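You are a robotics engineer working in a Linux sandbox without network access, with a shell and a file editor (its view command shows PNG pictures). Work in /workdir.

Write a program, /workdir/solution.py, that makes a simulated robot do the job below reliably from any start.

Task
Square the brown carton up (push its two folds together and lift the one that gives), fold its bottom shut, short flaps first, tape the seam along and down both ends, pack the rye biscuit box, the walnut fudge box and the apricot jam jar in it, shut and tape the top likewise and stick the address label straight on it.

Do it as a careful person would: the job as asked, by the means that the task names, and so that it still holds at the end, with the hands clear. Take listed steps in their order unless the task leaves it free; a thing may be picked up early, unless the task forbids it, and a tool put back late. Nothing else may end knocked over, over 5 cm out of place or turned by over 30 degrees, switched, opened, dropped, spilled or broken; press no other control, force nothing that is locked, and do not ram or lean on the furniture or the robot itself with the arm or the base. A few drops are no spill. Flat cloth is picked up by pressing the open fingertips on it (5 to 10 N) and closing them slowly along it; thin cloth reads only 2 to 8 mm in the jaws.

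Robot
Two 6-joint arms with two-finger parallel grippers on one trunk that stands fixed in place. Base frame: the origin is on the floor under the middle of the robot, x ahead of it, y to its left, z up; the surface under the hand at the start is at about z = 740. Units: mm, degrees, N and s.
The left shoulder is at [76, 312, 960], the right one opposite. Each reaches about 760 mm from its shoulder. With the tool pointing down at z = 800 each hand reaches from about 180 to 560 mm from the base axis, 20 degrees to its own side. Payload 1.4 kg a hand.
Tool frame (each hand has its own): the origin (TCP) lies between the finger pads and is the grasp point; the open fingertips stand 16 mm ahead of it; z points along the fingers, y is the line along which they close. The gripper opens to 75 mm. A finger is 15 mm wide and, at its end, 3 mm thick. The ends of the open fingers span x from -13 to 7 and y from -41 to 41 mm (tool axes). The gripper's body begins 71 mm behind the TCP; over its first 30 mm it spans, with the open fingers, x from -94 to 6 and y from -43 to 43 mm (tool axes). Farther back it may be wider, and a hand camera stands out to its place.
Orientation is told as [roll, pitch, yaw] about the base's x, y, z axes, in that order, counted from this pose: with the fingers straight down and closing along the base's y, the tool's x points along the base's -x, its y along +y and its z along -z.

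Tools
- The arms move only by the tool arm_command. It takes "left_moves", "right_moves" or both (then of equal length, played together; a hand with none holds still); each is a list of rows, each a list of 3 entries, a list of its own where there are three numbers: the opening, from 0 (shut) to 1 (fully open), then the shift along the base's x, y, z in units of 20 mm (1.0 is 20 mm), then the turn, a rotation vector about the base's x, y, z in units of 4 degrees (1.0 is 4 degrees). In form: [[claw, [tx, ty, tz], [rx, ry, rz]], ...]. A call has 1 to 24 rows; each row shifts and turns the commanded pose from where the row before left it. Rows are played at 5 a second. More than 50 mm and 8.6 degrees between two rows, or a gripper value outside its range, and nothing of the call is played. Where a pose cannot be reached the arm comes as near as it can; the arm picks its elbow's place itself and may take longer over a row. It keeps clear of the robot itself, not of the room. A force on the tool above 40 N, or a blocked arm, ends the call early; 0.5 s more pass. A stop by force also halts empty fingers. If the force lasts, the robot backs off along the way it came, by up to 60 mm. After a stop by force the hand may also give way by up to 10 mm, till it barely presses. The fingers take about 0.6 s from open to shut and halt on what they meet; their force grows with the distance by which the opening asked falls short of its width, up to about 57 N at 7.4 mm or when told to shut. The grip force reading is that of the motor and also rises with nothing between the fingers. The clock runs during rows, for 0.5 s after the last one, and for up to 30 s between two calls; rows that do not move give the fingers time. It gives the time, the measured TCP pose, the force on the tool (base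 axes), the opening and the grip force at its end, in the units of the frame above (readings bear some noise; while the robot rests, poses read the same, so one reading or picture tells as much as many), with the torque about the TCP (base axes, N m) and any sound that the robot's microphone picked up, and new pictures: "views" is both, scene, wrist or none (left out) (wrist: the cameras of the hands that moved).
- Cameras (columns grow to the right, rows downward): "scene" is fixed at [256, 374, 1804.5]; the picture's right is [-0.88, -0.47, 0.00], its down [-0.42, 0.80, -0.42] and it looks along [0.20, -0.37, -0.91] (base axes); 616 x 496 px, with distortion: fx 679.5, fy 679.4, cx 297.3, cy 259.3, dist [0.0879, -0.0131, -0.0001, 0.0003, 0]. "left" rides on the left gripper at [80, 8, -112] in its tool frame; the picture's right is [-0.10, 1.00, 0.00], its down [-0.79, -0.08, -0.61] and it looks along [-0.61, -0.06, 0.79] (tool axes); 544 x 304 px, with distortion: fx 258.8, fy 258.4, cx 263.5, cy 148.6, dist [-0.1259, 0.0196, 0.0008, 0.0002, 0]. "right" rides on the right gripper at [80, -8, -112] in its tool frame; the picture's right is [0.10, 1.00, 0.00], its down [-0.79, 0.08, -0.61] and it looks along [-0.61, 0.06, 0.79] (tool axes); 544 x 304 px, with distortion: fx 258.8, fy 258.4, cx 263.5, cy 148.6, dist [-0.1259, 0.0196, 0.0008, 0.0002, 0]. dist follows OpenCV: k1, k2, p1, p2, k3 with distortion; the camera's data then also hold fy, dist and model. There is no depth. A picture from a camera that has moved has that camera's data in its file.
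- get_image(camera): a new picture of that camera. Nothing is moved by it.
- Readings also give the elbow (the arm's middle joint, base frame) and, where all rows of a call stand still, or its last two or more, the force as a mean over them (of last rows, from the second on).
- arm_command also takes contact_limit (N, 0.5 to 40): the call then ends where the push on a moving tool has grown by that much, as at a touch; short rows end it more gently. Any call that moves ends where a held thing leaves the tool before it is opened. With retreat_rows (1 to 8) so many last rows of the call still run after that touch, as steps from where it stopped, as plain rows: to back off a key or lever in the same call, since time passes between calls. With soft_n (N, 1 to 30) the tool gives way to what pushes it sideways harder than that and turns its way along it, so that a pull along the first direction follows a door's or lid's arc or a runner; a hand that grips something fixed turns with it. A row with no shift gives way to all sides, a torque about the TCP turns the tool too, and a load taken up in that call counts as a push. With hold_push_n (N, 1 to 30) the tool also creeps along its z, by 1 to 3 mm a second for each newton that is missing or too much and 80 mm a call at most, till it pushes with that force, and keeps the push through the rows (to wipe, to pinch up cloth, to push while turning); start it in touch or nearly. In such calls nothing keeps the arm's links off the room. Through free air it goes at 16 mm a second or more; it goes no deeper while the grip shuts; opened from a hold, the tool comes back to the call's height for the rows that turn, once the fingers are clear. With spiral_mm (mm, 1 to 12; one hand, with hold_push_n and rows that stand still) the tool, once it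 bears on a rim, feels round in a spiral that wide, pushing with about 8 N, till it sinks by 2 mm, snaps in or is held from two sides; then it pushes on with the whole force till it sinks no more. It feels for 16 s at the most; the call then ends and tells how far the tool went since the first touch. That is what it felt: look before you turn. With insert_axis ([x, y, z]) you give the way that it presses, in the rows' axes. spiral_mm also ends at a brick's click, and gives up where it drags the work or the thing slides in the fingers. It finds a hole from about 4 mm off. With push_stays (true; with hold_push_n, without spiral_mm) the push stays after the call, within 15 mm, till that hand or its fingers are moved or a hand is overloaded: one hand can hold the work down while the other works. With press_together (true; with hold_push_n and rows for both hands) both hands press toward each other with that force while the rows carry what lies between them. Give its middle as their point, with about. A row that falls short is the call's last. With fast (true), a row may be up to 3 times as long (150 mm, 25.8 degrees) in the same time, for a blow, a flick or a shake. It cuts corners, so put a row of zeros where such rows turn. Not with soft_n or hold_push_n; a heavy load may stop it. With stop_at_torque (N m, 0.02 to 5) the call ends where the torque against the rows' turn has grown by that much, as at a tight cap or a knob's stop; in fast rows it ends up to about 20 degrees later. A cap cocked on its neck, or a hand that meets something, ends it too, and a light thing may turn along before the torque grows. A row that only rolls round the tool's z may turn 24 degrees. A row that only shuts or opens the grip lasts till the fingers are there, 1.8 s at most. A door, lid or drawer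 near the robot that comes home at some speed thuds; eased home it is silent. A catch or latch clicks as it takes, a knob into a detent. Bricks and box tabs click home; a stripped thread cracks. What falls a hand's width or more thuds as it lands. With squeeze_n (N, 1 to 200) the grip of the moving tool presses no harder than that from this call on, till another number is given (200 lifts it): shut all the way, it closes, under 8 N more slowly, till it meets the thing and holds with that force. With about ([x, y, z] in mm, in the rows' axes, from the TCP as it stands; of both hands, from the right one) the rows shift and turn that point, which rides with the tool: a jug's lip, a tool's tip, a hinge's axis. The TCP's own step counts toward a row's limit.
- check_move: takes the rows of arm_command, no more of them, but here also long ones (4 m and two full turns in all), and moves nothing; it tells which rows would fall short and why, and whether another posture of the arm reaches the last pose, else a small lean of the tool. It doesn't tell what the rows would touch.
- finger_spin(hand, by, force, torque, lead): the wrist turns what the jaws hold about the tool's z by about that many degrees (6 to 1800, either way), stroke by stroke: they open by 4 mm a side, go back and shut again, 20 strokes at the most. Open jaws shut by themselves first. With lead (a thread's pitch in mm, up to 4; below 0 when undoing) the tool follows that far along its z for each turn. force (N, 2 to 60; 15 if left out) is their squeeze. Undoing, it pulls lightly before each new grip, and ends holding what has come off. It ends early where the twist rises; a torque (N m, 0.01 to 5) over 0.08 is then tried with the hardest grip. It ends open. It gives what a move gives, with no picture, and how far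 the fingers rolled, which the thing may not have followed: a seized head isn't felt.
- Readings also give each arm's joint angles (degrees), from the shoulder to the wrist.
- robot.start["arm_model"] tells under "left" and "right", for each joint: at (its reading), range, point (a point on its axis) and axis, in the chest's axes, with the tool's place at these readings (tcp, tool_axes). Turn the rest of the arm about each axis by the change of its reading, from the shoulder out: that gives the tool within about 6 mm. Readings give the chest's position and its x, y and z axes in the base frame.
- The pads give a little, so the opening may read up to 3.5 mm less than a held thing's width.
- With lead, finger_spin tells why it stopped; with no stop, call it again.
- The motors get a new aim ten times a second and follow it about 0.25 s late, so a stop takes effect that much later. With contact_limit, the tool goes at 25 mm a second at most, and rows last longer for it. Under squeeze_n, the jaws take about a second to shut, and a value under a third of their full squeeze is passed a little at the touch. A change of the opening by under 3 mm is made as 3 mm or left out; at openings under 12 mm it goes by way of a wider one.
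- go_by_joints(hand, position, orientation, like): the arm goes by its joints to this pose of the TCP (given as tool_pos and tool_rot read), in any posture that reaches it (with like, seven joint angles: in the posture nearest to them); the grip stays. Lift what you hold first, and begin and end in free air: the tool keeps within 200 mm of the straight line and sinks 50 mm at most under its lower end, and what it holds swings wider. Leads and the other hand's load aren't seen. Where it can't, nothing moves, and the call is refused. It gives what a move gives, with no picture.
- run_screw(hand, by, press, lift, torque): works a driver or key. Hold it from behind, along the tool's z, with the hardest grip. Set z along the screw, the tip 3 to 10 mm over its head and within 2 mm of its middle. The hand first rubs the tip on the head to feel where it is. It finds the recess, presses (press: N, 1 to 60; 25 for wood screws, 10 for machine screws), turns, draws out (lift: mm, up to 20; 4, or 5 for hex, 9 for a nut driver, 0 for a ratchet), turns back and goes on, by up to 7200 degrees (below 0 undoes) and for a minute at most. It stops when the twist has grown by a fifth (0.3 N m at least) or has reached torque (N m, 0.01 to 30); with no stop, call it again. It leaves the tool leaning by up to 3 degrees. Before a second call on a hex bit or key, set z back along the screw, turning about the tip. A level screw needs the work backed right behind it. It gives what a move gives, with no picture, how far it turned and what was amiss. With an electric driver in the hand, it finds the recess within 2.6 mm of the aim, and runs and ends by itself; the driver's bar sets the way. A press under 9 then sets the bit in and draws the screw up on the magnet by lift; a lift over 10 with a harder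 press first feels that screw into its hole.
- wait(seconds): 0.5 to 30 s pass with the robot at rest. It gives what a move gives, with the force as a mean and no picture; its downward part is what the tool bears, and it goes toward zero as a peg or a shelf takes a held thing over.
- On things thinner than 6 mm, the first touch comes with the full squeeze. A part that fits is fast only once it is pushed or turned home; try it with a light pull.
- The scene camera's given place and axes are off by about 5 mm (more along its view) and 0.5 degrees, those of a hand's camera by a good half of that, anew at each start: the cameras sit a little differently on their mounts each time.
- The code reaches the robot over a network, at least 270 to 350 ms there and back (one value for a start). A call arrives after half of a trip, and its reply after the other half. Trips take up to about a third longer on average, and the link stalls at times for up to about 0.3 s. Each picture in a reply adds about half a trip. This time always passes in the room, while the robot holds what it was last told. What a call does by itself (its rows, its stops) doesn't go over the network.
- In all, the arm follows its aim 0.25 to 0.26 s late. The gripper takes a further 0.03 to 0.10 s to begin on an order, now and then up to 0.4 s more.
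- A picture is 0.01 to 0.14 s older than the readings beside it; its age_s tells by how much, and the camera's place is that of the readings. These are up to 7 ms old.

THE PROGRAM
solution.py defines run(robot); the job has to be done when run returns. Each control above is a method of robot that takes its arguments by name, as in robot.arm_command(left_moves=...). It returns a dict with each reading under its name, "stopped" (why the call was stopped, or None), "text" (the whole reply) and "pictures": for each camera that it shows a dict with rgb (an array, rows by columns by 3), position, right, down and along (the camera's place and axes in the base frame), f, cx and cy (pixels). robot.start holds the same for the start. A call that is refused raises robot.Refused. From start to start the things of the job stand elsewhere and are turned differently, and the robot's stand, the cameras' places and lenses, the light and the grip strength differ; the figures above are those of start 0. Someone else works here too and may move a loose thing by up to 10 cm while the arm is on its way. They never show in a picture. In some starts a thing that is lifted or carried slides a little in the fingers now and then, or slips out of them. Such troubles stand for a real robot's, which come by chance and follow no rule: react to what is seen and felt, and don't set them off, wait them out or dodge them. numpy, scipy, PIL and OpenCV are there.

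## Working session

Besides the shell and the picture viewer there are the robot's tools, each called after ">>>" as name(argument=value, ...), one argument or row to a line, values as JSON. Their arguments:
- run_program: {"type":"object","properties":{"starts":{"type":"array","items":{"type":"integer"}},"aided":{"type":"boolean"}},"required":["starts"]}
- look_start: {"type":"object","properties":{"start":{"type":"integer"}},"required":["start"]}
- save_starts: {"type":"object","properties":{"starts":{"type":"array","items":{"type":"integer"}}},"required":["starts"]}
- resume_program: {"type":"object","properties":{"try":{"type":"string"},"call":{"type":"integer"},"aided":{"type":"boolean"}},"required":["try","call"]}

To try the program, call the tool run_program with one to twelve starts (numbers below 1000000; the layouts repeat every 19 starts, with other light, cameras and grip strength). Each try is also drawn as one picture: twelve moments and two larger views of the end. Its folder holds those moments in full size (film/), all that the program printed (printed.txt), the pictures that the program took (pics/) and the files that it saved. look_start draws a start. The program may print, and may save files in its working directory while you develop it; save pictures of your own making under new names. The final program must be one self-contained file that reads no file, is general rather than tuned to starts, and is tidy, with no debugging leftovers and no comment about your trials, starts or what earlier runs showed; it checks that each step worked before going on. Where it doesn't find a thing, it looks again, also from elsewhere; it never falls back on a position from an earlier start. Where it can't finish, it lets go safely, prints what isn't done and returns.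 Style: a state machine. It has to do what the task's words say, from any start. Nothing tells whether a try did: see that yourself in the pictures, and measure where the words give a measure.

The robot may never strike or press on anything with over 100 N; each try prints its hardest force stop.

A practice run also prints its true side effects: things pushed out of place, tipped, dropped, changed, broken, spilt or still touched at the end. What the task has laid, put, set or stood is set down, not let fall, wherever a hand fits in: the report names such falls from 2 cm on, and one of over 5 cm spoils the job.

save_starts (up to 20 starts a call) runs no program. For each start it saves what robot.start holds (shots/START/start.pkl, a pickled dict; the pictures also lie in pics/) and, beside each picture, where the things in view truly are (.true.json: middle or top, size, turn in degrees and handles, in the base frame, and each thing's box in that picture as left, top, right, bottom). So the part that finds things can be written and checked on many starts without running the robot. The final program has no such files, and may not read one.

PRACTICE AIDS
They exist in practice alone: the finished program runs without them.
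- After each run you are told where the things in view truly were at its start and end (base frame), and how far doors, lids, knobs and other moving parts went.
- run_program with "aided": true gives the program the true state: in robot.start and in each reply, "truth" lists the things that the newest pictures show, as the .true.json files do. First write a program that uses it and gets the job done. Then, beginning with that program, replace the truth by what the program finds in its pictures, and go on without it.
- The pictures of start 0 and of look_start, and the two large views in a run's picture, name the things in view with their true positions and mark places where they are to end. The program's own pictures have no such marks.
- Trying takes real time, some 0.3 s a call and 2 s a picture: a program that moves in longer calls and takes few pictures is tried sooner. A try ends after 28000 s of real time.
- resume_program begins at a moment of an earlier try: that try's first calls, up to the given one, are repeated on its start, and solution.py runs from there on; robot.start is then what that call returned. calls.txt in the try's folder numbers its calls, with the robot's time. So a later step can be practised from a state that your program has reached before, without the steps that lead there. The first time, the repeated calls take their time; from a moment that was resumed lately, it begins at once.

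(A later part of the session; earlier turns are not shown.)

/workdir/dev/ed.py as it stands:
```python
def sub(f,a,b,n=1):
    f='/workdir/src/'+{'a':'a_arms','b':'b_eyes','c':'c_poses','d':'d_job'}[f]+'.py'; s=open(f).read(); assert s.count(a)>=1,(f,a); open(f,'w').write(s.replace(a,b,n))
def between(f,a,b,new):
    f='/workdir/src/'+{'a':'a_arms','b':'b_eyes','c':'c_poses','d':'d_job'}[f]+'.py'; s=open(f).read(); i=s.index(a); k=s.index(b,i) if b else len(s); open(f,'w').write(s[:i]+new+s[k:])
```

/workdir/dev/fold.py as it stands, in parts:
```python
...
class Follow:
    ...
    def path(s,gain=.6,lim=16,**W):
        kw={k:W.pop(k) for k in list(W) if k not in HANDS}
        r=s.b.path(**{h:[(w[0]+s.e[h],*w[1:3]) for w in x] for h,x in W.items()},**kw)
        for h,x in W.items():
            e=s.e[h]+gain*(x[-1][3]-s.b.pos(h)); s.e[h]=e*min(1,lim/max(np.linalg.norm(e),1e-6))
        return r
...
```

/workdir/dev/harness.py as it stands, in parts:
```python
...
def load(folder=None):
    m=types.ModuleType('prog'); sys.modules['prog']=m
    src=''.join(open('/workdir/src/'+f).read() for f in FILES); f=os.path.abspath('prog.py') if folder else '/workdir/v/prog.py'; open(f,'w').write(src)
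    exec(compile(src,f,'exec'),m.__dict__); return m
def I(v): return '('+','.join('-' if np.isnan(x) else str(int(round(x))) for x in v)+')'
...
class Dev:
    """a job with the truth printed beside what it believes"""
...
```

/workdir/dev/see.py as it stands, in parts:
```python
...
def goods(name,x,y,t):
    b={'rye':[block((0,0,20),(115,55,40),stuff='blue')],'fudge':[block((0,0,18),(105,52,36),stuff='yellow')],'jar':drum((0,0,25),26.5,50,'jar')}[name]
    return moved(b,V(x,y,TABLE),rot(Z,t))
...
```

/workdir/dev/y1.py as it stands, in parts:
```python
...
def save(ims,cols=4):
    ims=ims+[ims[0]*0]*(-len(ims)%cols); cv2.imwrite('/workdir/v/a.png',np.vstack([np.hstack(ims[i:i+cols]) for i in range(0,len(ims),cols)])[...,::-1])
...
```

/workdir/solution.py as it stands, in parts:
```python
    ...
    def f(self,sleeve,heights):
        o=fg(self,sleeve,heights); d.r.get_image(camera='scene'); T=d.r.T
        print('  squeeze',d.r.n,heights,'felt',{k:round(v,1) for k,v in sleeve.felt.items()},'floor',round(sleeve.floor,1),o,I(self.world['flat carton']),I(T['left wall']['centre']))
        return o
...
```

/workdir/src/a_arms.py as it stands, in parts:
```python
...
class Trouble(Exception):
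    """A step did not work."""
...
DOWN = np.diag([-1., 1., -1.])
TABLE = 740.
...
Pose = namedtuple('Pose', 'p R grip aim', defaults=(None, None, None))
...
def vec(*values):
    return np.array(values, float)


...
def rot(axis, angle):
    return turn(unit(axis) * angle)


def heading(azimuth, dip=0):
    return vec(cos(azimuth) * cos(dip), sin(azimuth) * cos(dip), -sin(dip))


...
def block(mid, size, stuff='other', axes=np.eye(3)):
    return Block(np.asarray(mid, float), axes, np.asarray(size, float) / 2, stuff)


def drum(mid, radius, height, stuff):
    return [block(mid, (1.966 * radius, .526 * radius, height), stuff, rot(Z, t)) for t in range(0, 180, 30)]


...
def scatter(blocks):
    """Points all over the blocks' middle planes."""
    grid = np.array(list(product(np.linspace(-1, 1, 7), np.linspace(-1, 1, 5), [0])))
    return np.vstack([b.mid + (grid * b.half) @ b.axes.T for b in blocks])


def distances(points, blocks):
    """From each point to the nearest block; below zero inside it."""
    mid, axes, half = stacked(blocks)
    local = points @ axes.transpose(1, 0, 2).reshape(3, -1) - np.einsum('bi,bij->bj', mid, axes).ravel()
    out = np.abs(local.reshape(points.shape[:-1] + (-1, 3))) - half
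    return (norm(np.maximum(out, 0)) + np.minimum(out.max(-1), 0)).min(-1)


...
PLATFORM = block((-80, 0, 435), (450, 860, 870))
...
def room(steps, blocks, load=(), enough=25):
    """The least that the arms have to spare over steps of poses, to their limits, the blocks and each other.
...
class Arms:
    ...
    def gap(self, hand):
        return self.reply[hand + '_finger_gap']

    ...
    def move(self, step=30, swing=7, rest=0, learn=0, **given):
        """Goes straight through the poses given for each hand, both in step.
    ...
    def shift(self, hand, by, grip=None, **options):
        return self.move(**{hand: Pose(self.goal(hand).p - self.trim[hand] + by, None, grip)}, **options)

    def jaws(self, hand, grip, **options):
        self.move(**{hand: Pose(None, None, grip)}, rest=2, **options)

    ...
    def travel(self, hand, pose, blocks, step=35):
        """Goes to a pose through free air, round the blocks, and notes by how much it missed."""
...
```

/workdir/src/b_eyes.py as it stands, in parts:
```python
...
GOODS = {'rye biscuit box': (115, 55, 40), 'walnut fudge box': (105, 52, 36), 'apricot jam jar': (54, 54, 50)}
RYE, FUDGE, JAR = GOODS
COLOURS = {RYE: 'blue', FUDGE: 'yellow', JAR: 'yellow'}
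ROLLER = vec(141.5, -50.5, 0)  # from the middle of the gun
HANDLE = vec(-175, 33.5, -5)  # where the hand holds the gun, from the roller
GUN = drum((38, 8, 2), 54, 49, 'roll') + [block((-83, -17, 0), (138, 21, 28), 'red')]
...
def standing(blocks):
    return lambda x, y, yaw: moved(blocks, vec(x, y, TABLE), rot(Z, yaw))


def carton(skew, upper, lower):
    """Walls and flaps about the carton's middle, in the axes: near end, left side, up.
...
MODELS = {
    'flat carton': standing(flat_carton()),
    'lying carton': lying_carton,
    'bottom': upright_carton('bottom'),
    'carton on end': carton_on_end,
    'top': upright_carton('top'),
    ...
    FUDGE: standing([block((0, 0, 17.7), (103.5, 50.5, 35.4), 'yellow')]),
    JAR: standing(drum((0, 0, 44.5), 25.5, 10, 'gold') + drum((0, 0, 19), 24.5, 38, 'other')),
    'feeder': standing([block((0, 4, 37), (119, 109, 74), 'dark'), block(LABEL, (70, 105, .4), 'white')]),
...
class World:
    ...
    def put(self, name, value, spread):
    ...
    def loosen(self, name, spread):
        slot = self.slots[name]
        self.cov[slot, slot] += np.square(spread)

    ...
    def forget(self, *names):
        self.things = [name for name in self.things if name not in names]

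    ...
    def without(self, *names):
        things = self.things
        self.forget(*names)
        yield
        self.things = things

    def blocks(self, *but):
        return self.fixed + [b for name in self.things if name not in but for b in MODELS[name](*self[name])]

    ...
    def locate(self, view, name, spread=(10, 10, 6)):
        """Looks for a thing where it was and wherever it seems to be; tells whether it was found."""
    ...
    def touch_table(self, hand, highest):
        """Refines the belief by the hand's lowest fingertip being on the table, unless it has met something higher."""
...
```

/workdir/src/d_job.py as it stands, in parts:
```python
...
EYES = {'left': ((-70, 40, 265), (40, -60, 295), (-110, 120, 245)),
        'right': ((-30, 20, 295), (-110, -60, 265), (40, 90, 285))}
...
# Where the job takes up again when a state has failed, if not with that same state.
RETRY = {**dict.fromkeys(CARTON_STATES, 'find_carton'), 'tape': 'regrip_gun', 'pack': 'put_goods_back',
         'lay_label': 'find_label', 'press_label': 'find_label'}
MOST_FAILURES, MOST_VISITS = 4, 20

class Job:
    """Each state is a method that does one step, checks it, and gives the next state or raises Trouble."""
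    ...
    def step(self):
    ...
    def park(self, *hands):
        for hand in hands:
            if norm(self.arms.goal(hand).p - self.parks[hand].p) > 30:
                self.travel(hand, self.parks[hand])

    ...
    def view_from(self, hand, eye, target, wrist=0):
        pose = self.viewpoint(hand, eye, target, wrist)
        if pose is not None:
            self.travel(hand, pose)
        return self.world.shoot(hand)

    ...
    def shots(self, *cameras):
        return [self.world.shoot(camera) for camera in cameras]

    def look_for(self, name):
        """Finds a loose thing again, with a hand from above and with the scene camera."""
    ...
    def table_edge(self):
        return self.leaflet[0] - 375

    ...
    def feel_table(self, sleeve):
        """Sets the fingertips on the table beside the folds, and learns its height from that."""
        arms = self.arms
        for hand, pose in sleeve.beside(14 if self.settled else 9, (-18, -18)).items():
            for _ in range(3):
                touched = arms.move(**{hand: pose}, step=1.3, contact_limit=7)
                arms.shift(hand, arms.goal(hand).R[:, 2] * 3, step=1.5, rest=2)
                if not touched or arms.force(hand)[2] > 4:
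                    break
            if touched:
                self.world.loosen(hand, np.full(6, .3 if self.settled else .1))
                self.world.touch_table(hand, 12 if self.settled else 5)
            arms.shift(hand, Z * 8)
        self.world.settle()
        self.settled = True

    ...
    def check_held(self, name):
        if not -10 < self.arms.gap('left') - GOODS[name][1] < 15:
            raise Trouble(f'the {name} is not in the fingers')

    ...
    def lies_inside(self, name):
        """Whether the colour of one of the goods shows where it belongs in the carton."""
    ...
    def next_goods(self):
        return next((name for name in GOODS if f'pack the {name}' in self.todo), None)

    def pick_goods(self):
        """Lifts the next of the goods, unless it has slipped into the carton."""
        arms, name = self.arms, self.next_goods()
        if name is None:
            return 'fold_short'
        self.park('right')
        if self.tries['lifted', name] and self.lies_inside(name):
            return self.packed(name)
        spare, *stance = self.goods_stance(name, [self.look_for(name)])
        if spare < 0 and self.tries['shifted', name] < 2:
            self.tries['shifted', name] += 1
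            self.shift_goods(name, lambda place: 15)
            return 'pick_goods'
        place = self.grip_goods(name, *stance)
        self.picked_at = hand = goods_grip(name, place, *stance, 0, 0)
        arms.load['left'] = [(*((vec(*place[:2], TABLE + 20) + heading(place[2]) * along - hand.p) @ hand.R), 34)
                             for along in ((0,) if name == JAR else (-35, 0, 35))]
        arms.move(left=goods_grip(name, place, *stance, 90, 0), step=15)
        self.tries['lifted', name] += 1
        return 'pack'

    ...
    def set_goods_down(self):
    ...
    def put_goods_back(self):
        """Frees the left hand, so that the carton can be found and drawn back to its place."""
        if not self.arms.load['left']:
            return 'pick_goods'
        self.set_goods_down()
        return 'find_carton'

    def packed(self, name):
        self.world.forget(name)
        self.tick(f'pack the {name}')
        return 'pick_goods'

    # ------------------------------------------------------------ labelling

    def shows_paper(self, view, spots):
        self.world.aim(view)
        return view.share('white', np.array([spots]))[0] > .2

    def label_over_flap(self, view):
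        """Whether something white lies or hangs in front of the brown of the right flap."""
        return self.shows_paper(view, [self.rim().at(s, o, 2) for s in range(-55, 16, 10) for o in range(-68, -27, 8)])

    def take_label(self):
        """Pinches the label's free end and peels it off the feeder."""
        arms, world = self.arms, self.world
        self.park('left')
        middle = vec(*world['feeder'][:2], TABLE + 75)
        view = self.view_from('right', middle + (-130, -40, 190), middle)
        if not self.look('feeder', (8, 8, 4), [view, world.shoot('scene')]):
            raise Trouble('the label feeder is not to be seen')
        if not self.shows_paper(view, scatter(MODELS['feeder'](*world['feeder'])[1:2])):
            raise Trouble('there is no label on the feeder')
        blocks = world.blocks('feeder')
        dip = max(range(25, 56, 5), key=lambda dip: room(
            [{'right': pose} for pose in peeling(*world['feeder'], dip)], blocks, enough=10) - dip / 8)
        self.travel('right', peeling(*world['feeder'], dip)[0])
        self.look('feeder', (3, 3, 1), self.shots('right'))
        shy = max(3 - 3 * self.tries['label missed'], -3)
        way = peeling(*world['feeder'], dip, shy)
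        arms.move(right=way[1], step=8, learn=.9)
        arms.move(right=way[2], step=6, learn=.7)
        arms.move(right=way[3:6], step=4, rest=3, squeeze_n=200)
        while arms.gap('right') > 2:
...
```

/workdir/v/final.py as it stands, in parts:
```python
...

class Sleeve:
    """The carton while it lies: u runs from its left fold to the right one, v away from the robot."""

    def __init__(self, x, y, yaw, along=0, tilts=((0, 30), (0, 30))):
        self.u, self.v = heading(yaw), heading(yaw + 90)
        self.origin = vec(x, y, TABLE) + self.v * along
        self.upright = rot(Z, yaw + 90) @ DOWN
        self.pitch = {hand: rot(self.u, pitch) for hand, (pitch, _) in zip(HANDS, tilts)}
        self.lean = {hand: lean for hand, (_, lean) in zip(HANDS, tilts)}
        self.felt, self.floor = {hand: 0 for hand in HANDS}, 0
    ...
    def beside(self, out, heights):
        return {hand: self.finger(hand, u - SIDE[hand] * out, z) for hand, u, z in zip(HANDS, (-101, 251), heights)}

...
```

```bash
cd /workdir/dev; python - <<'E'
from ed import *
sub('d',"""        arms = self.arms
        for hand, pose in sleeve.beside(14 if self.settled else 9, (-18, -18)).items():
""","""        arms, again = self.arms, self.settled
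        for hand, pose in sleeve.beside(14 if again else 9, (-18, -18)).items():
""")
sub('d',"""                self.world.loosen(hand, np.full(6, .3 if self.settled else .1))
                self.world.touch_table(hand, 12 if self.settled else 5)
""","""                self.world.loosen(hand, np.full(6, .3 * again))
                self.world.touch_table(hand, 12 if again else 5)
""")
E
cd ..; sed -n 308,392p src/b_eyes.py; sed -n 408,452p src/b_eyes.py; sed -n 458,482p src/b_eyes.py; python - <<'E'
from PIL import Image
import glob
fs=sorted(glob.glob('runs/151_start183/pics/*_left.png'))
print([f.split('/')[-1][:3] for f in fs[-30:]])
ims=[Image.open(f) for f in fs[-26:-14]]
W,H=340,190
out=Image.new('RGB',(W*4,H*3))
for i,im in enumerate(ims): out.paste(im.resize((W,H)),((i%4)*W,(i//4)*H))
out.save('v/a.png')
E
```

```text
}
# For the search from above: the least score, the turns to try, and patches
# (stuff, height, middle, size, weight of the rim round it).
PATTERNS = {
    'flat carton': (.5, range(-140, -39, 5), [('card', 10, (75, 0), (350, 256), 1)]),
    'leaflet': (.52, range(-126, -53, 3), [('card', 42, (102, 21), (88, 58), 1), ('card', 46, (-98, 24), (84, 58), 1),
                                           ('card', 130, (-45, 66), (80, 56), .5)]),
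    'feeder': (.38, range(-140, -39, 10), [('dark', 65, (0, 4), (120, 110), .5), ('white', 75, (0, -20), (64, 80), 1)]),
    'gun': (.38, range(-60, 91, 6), [('roll', 45, (38, 8), (96, 96), .5), ('red', 56, (38, 8), (52, 52), .5),
                                     ('red', 35, (-83, -17), (139, 24), .5)]),
    RYE: (.36, range(-180, 0, 10), [('blue', 30, (30, 0), (58, 60), .3), ('blue', 30, (-30, 0), (58, 60), .3),
                                    ('white', 40, (0, 0), (90, 36), .3)]),
    FUDGE: (.3, range(-180, 0, 10), [('yellow', 28, (27, 0), (54, 57), .3), ('yellow', 28, (-27, 0), (54, 57), .3),
                                     ('white', 36, (0, 0), (82, 34), .3)]),
    JAR: (.45, [0], [('gold', 48, (0, 0), (46, 46), 1.5), ('yellow', 48, (0, 0), (42, 42), 1.5)]),
}


def search(view, name, covers=(), was=None):
    """The places at which the picture looks most like that thing, best first; less will do near where it was."""
    least, yaws, patches = PATTERNS[name]
    plans = [view.plan(view.like(stuff), TABLE + height, covers) for stuff, height, *_ in patches]
    half = int(max(norm(np.abs(mid) + vec(*size) / 2) for *_, mid, size, _ in patches) / PLAN_STEP) + 8
    grid = np.moveaxis(np.mgrid[-half:half + 1, -half:half + 1], 0, -1) * PLAN_STEP
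    scores = []
    for yaw in yaws:
        score = 1
        for (like, valid), (*_, mid, size, rim_weight) in zip(plans, patches):
            out = (np.abs(grid @ rot(Z, yaw)[:2, :2] - mid) - vec(*size) / 2).max(-1)
            within, rim = out < 0, (out > 5) & (out < 20)
            kernel = within / within.sum() - rim_weight * rim / rim.sum()
            match = cv2.filter2D(like * valid, -1, kernel.astype(np.float32), borderType=cv2.BORDER_CONSTANT)
            score = score * np.maximum(match, 0) ** (1 / len(patches))
        scores.append(score)
    best, which = np.max(scores, 0), np.argmax(scores, 0)
    if was is not None:
        best = best * np.where(norm(PLAN - was[:2]) < 140, 2.2, 1)
    places = []
    for _ in range(3):
        i, j = np.unravel_index(best.argmax(), best.shape)
        if best[i, j] > least:
            places.append(vec(*PLAN[i, j], yaws[which[i, j]]))
        cv2.circle(best, (int(j), int(i)), 14, 0, -1)
    return places


def search_outline(view, model, state, covers):
    """The state, shifted and turned to where the model's outline covers the most card."""
    height = np.mean([b.mid[2] for b in model(*state)])
    like, valid = view.plan(view.like('card'), height, covers)
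    here = np.rint((state[:2] - PLAN[0, 0]) / PLAN_STEP).astype(int)
    best = (0, state)
    for by in range(-32, 33, 8):
        turned = state + by * np.eye(len(state))[2]
        within = 1 - view.plan(view.uncovered(model(*turned)), height)[0]
        within = cv2.getRectSubPix(within, (161, 161), (float(here[1]), float(here[0])))
        kernel = within - .5 * cv2.dilate(within, np.ones((11, 11)))
        match = cv2.filter2D((2 * like - 1) * valid, -1, kernel, borderType=cv2.BORDER_CONSTANT)
        match = cv2.getRectSubPix(match, (65, 65), (float(here[1]), float(here[0]))) * (1 - abs(by) / 800)
        if match.max() > best[0]:
            turned[:2] += (vec(*np.unravel_index(match.argmax(), match.shape)) - 32) * PLAN_STEP
            best = (match.max(), turned)
    return best[1]


class World:
    """One Gaussian belief about the errors of the cameras and joints and about where the things are."""

    def __init__(self, arms):
        self.arms = arms
        self.random = np.random.default_rng(0)
        self.mean, self.cov, self.slots = np.zeros(0), np.zeros((0, 0)), {}
        self.things, self.fixed = [], []
        self.tints = {camera: [] for camera in ('scene', *HANDS)}
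        self.put('scene', np.zeros(6), (5, 5, 8, .5, .5, .5))
        for hand in HANDS:
            self.put(hand, (0, .6, -.7, 1.2, 0, 0), (1, .35, .5, 1, 1.6, 3.5))
            self.put(hand + ' camera', np.zeros(6), (2.5, 2.5, 4, .3, .3, .3))

    def __getitem__(self, name):
        return self.mean[self.slots[name]]

    def spread(self, name):
        return np.sqrt(np.diag(self.cov)[self.slots[name]])

    def belief(self):
        return self.mean.copy(), self.cov.copy()

    def believe(self, belief):
        size = len(belief[0])
        self.mean[:size], self.cov[:size, :size] = belief
        self.cov[:size, size:] = self.cov[size:, :size] = 0

    def forget(self, *names):
        self.things = [name for name in self.things if name not in names]

    @contextmanager
    def without(self, *names):
        things = self.things
        self.forget(*names)
        yield
        self.things = things

    def blocks(self, *but):
        return self.fixed + [b for name in self.things if name not in but for b in MODELS[name](*self[name])]

    def shoot(self, camera):
        picture = self.arms.robot.get_image(camera=camera)['pictures'][camera]
        load = norm(self.arms.force(camera)) if camera in HANDS else 0
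        return View(camera, picture, {hand: self.arms.reading(hand) for hand in HANDS}, self.tints[camera], load)

    def aim(self, view):
        """Sets the view's camera right; gives how its shift and turn depend on the belief."""
        camera, slopes = view.camera, np.zeros((6, len(self.mean)))
        view.hands = {hand: offset_pose(hand, reading, self[hand])._replace(grip=reading.grip)
                      for hand, reading in view.readings.items()}
        view.hidden = [b for hand in HANDS if hand != camera for b in arm_blocks(hand, view.hands[hand], 14)]
        view.eye, view.R = view.told[:2]
        mount = camera
        if camera in HANDS:
            mount, read, true = camera + ' camera', view.readings[camera], view.hands[camera]
            change = true.R @ read.R.T
            view.eye, view.R = true.p + change @ (view.eye - read.p), change @ view.R
            view.hidden += arm_blocks(camera, true, 6)[:11]
            points, axes = (part[0] for part in chain(camera, solve(camera, true.p, true.R)[0])[2:])
            slopes[:, self.slots[camera]] = np.vstack([np.radians(np.cross(axes, view.eye - points)).T, axes.T])
        slopes[:, self.slots[mount]] = np.kron(np.eye(2), view.R)
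        view.eye, view.R = view.eye + view.R @ self[mount][:3], view.R @ turn(self[mount][3:])
        return slopes

    def observe(self, view, names, trial=False):
        """Refines the belief by the things' edges; gives for each how many were found, and of how many."""
        slopes = np.vstack([self.aim(view)] + [np.eye(len(self.mean))[self.slots[name]] for name in names])
        view.hidden += self.blocks(*names)
        mean = np.concatenate([np.zeros(6)] + [self[name] for name in names])
        cov = slopes @ self.cov @ slopes.T + np.diag(np.r_[np.repeat(view.play, 3) ** 2, np.full(len(mean) - 6, 1e-6)])
        cuts = np.cumsum([6] + [len(self.slots[name]) for name in names])

        def parts(x):
            return [MODELS[name](*x[a:b]) for name, a, b in zip(names, cuts, cuts[1:])]

        def seen(x):
            back = turn(-x[3:6])
            return moved(sum(parts(x), []), view.eye - back @ (view.eye + x[:3]), back)

        x, cov_after, owner, found = fit_edges(view, seen, mean, cov, self.random)
        if not trial:
            self.update(slopes, cov, x - mean, cov_after)
            view.eye, view.R = view.eye + x[:3], turn(x[3:6]) @ view.R
        whose = np.repeat(np.arange(len(names)), [len(part) for part in parts(x)])[owner]
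        return {name: (int(found[whose == i].sum()), int((whose == i).sum())) for i, name in enumerate(names)}

    def count_edges(self, name, views):
        return np.sum([self.observe(view, [name], trial=True)[name] for view in views], 0)

['358', '360', '365', '370', '375', '380', '385', '390', '392', '397', '402', '407', '412', '417', '420', '423', '430', '432', '435', '438', '448', '450', '453', '459', '461', '466', '471', '476', '481', '486']
```

View /workdir/v/a.png

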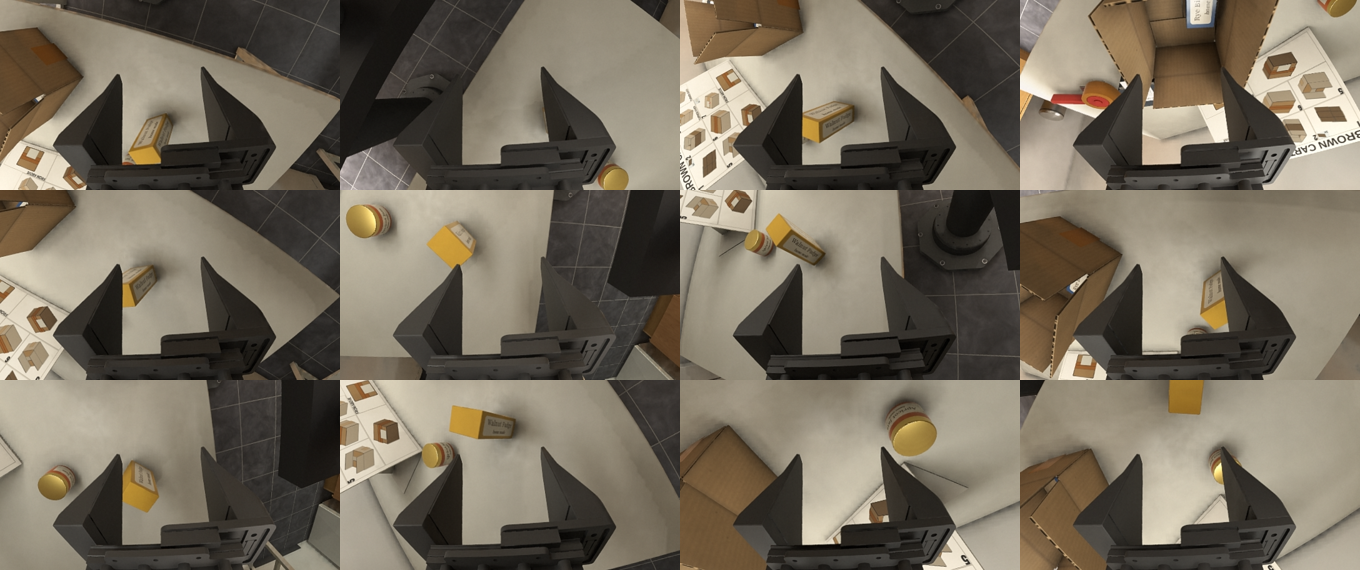

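```bash
cd /workdir/dev; cp -r ../src /tmp/src_before_onend; python - <<'E'
from ed import *
sub('b',"""COLOURS = {RYE: 'blue', FUDGE: 'yellow', JAR: 'yellow'}
""","""COLOURS = {RYE: 'blue', FUDGE: 'yellow', JAR: 'yellow'}
ON_END = {name: f'{name} on end' for name in (RYE, FUDGE)}
""")
sub('b',"""    JAR: standing(drum((0, 0, 44.5)""","""    ON_END[RYE]: standing([block((0, 0, 57), (39.4, 53.5, 114), 'blue')]),
    ON_END[FUDGE]: standing([block((0, 0, 52), (35.4, 50.5, 104), 'yellow')]),
    JAR: standing(drum((0, 0, 44.5)""")
sub('b',"""    JAR: (.45, [0],""","""    ON_END[RYE]: (.45, range(-180, 0, 10), [('blue', 114, (0, 0), (40, 54), .8)]),
    ON_END[FUDGE]: (.45, range(-180, 0, 10), [('yellow', 104, (0, 0), (36, 51), .8)]),
    JAR: (.45, [0],""")
sub('b',"""        self.forget(*names)
        yield
        self.things = things
""","""        self.forget(*names)
        try:
            yield
        finally:
            self.things = things
""")
sub('c',"""class Sleeve:
""",'''def tipping(name, x, y, yaw, swing, lean):
    """The left hand's way as it tips a box that stands on its end toward that yaw, and where the box then lies."""
    length, _, height = GOODS[name]
    edge, axis = vec(x, y, TABLE) + heading(yaw) * height / 2, heading(yaw + 90)
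    held, R = Z * (length - 18) - heading(yaw) * (height / 2 + 7), rot(Y, lean) @ rot(Z, yaw + swing) @ DOWN
    way = [Pose(edge + rot(axis, angle) @ held, rot(axis, min(angle, 40) - 22) @ R, 0) for angle in range(0, 91, 10)]
    return way, vec(*(edge + heading(yaw) * length / 2)[:2], yaw)


class Sleeve:
''')
sub('d',"""'tape': 'regrip_gun', 'pack': 'put_goods_back',
         'lay_label': 'find_label', 'press_label': 'find_label'}""","""'tape': 'regrip_gun',
         'pick_goods': 'put_goods_back', 'pack': 'put_goods_back', 'lay_flat': 'find_goods',
         'lay_label': 'find_label', 'press_label': 'find_label'}""")
sub('d',"""        if not -10 < self.arms.gap('left') - GOODS[name][1] < 15:
""","""        _, width, height = GOODS[name]
        if not height - 6 < self.arms.gap('left') < width + 15:
""")
sub('d','''        """Lifts the next of the goods, unless it has slipped into the carton."""
''','''        """Lifts the next of the goods."""
''')
sub('d',"""        if self.tries['lifted', name] and self.lies_inside(name):
            return self.packed(name)
""","")
sub('d',"""        if not self.arms.load['left']:
            return 'pick_goods'
        self.set_goods_down()
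        return 'find_carton'
""",'''        if not self.arms.load['left']:
            return 'find_goods'
        self.set_goods_down()
        return 'find_carton'

    def find_goods(self):
        """Finds out whether the next of the goods has slipped into the carton, or has landed on its end."""
        world, name = self.world, self.next_goods()
        if name is None:
            return 'pick_goods'
        if self.tries['lifted', name] and self.lies_inside(name):
            return self.packed(name)
        if name not in ON_END:
            return 'pick_goods'
        upright = ON_END[name]
        with world.without(name):
            world.put(upright, world[name], (10, 10, 6))
            self.park('left')
            views = self.shots('scene')
            world.locate(views[0], upright)
            middle = vec(*world[upright][:2], TABLE + 50)
            views += [self.view_from('left', middle + eye, middle) for eye in EYES['left'][:2]]
            share = self.look(upright, (12, 12, 10), views)
        return 'lay_flat' if share > max(self.look(name, (12, 12, 8), views), .4) else 'pick_goods'

    def lay_flat(self):
        """Takes a box that stands on its end lightly by its top, and tips it over till it lies."""
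        arms, world, name = self.arms, self.world, self.next_goods()
        (x, y, yaw), blocks = world[ON_END[name]], world.blocks(name) + [PLATFORM]

        def merit(stance):
            way, place = tipping(name, x, y, *stance)
            clear = min(distances(scatter(MODELS[name](*place)), blocks).min(), place[0] - self.table_edge() - 10)
            return min(clear, room([{'left': pose} for pose in way], blocks, enough=12)) - abs(stance[2]) / 4

        stance = max(product((yaw, yaw + 180), (0, 180), (0, -12, 12, -24)), key=merit)
        way, place = tipping(name, x, y, *stance)
        above = [way[0]._replace(p=way[0].p + Z * up, grip=1) for up in (75, 45, 0)]
        arms.travel('left', above[0], blocks + MODELS[ON_END[name]](x, y, yaw))
        arms.move(left=above[1], step=15, learn=.8)
        if arms.move(left=above[2], step=5, contact_limit=10):
            raise Trouble(f'the fingers came down on the {name}')
        arms.jaws('left', 0, squeeze_n=8)
        self.check_held(name)
        world.put(name, place, 1)
        arms.move(left=way, step=6, swing=4)
        arms.jaws('left', 1, squeeze_n=30)
        arms.shift('left', Z * 80, step=15)
        return 'find_goods'
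''')
E
cd ..; grep -n "def jaws" -A8 src/a_arms.py; grep -n "def move" -A22 src/a_arms.py; cat > solution.py <<'E'
import sys; sys.path.insert(0,'/workdir/dev')
from harness import *
from itertools import product
def run(robot):
    d=Dev(robot,spy=()); j=d.j; P=d.P; r=d.r; A=j.arms; W=j.world
    j.step()
    if abs(W['flat carton'][2]+108)<6 and abs(W[P.JAR][1]-322)<16 and W[P.FUDGE][1]<340 and W[P.FUDGE][0]>285:
        for _ in range(12):
            j.step()
            if j.state in('overbend','done') or j.tries['squeezed']>=5: break
        print(j.state,j.tries['squeezed'],j.arms.offsets); return
    j.park('right')
    def truth(name):
        t=r.T[name]; return I([*t['centre'],t['yaw'],t.get('tilt',0)])
    def up(name,x,y,yaw,swing,t0):
        L,_,H=P.GOODS[name]; edge=P.vec(x,y,740)-P.heading(yaw)*L/2; ax=P.heading(yaw+90)
        held=P.Z*(L-18)-P.heading(yaw)*(H/2+7)
        return [P.Pose(edge+P.rot(ax,a)@held+P.Z*3*(0<a<90),P.rot(ax,a-90+t0)@P.rot(P.Z,yaw+swing)@P.DOWN,0) for a in range(90,-1,-10)]
    opts=[(P.room([{'left':p._replace(grip=.9)} for p in up(n,*W[n][:2],W[n][2]+f,s,t)],W.blocks(n),enough=10)+(n==P.FUDGE),n,f,s,t) for n in (P.RYE,P.FUDGE) for f in (0,180) for s in (0,180) for t in (20,30,40,50)]
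    sp,name,f,s,t=max(opts); print(max(opts))
    x,y,yaw=j.look_for(name); way=up(name,x,y,yaw+f,s,t)
    j.travel('left',way[0]._replace(p=way[0].p+P.Z*80,grip=1)); A.move(left=way[0]._replace(p=way[0].p+P.Z*40,grip=1),step=15,learn=.8); A.move(left=way[0]._replace(grip=1),step=5)
    A.jaws('left',0,squeeze_n=50); A.move(left=way,step=6,swing=4,learn=.5); A.jaws('left',1); A.shift('left',-way[-1].R[:,2]*40+P.Z*30,step=10); A.shift('left',P.Z*60,step=15)
    j.todo=[f'pack the {name}']; j.state='find_goods'; j.end='top'
    look=P.Job.look
    def lk(self,n,*a): o=look(self,n,*a); print('   look',n[-9:],round(o,2),I(self.world[n]),truth(name)); return o
    P.Job.look=lk
    for _ in range(9):
        st=j.state; j.step(); print(st,'->',j.state,truth(name),round(A.gap('left')))
        if j.state in('pack','done'): break
    if A.load['left']: j.set_goods_down()
    j.park('left')
E
python -c "
import sys; sys.path.insert(0,'/workdir/dev')
from harness import *; load()"
```

```text
407:    def jaws(self, hand, grip, **options):
408-        self.move(**{hand: Pose(None, None, grip)}, rest=2, **options)
409-
410-    def clearance(self, hand, q, grip, blocks):
411-        """For rows of joint angles, how far each of the arm's balls is from the blocks and the other arm."""
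412-        middles, radii = mine = balls(hand, q, grip, self.load[hand])
413-        other = self.pose(OTHER[hand])
414-        theirs = balls(OTHER[hand], solve(OTHER[hand], other.p, other.R)[0], other.grip, self.load[OTHER[hand]])
415-        sagged = middles - Z * (LOADED_SAG if self.load[hand] else 0)
112:def moved(blocks, p, R):
113-    return [Block(p + R @ b.mid, R @ b.axes, b.half, b.stuff) for b in blocks]
114-
115-
116-def stacked(blocks):
117-    return [np.array([b[i] for b in blocks]) for i in range(3)]
118-
119-
120-def scatter(blocks):
121-    """Points all over the blocks' middle planes."""
122-    grid = np.array(list(product(np.linspace(-1, 1, 7), np.linspace(-1, 1, 5), [0])))
123-    return np.vstack([b.mid + (grid * b.half) @ b.axes.T for b in blocks])
124-
125-
126-def distances(points, blocks):
127-    """From each point to the nearest block; below zero inside it."""
128-    mid, axes, half = stacked(blocks)
129-    local = points @ axes.transpose(1, 0, 2).reshape(3, -1) - np.einsum('bi,bij->bj', mid, axes).ravel()
130-    out = np.abs(local.reshape(points.shape[:-1] + (-1, 3))) - half
131-    return (norm(np.maximum(out, 0)) + np.minimum(out.max(-1), 0)).min(-1)
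132-
133-
134-# ---------------------------------------------------------------- the arms
--
363:    def move(self, step=30, swing=7, rest=0, learn=0, **given):
364-        """Goes straight through the poses given for each hand, both in step.
365-
366-        learn is the share of the last pose's miss that is added to the moves that follow.
367-        """
368-        ways = {hand: given.pop(hand) for hand in HANDS if hand in given}
369-        ways = {hand: way if isinstance(way, list) else [way] for hand, way in ways.items()}
370-        now = {hand: self.goal(hand) for hand in ways}
371-        tracks = {hand: [] for hand in ways}
372-        for k in range(max(map(len, ways.values()))):
373-            to = {}
374-            for hand, way in ways.items():
375-                p, R, grip, _ = way[min(k, len(way) - 1)]
376-                to[hand] = Pose(now[hand].p if p is None else p + self.trim[hand],
377-                                now[hand].R if R is None else R, now[hand].grip if grip is None else grip)
378-            turns = {hand: turn_of(to[hand].R @ now[hand].R.T) for hand in ways}
379-            need = max(max(norm(to[hand].p - now[hand].p) / step, norm(turns[hand]) / swing) for hand in ways)
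380-            count = max(int(np.ceil(need - .01)), 1)
381-            for hand in ways:
382-                for part in np.arange(1, count + 1) / count:
383-                    p = now[hand].p + (to[hand].p - now[hand].p) * part
384-                    tracks[hand].append(Pose(p, turn(turns[hand] * part) @ now[hand].R, to[hand].grip))
385-            now = to
```

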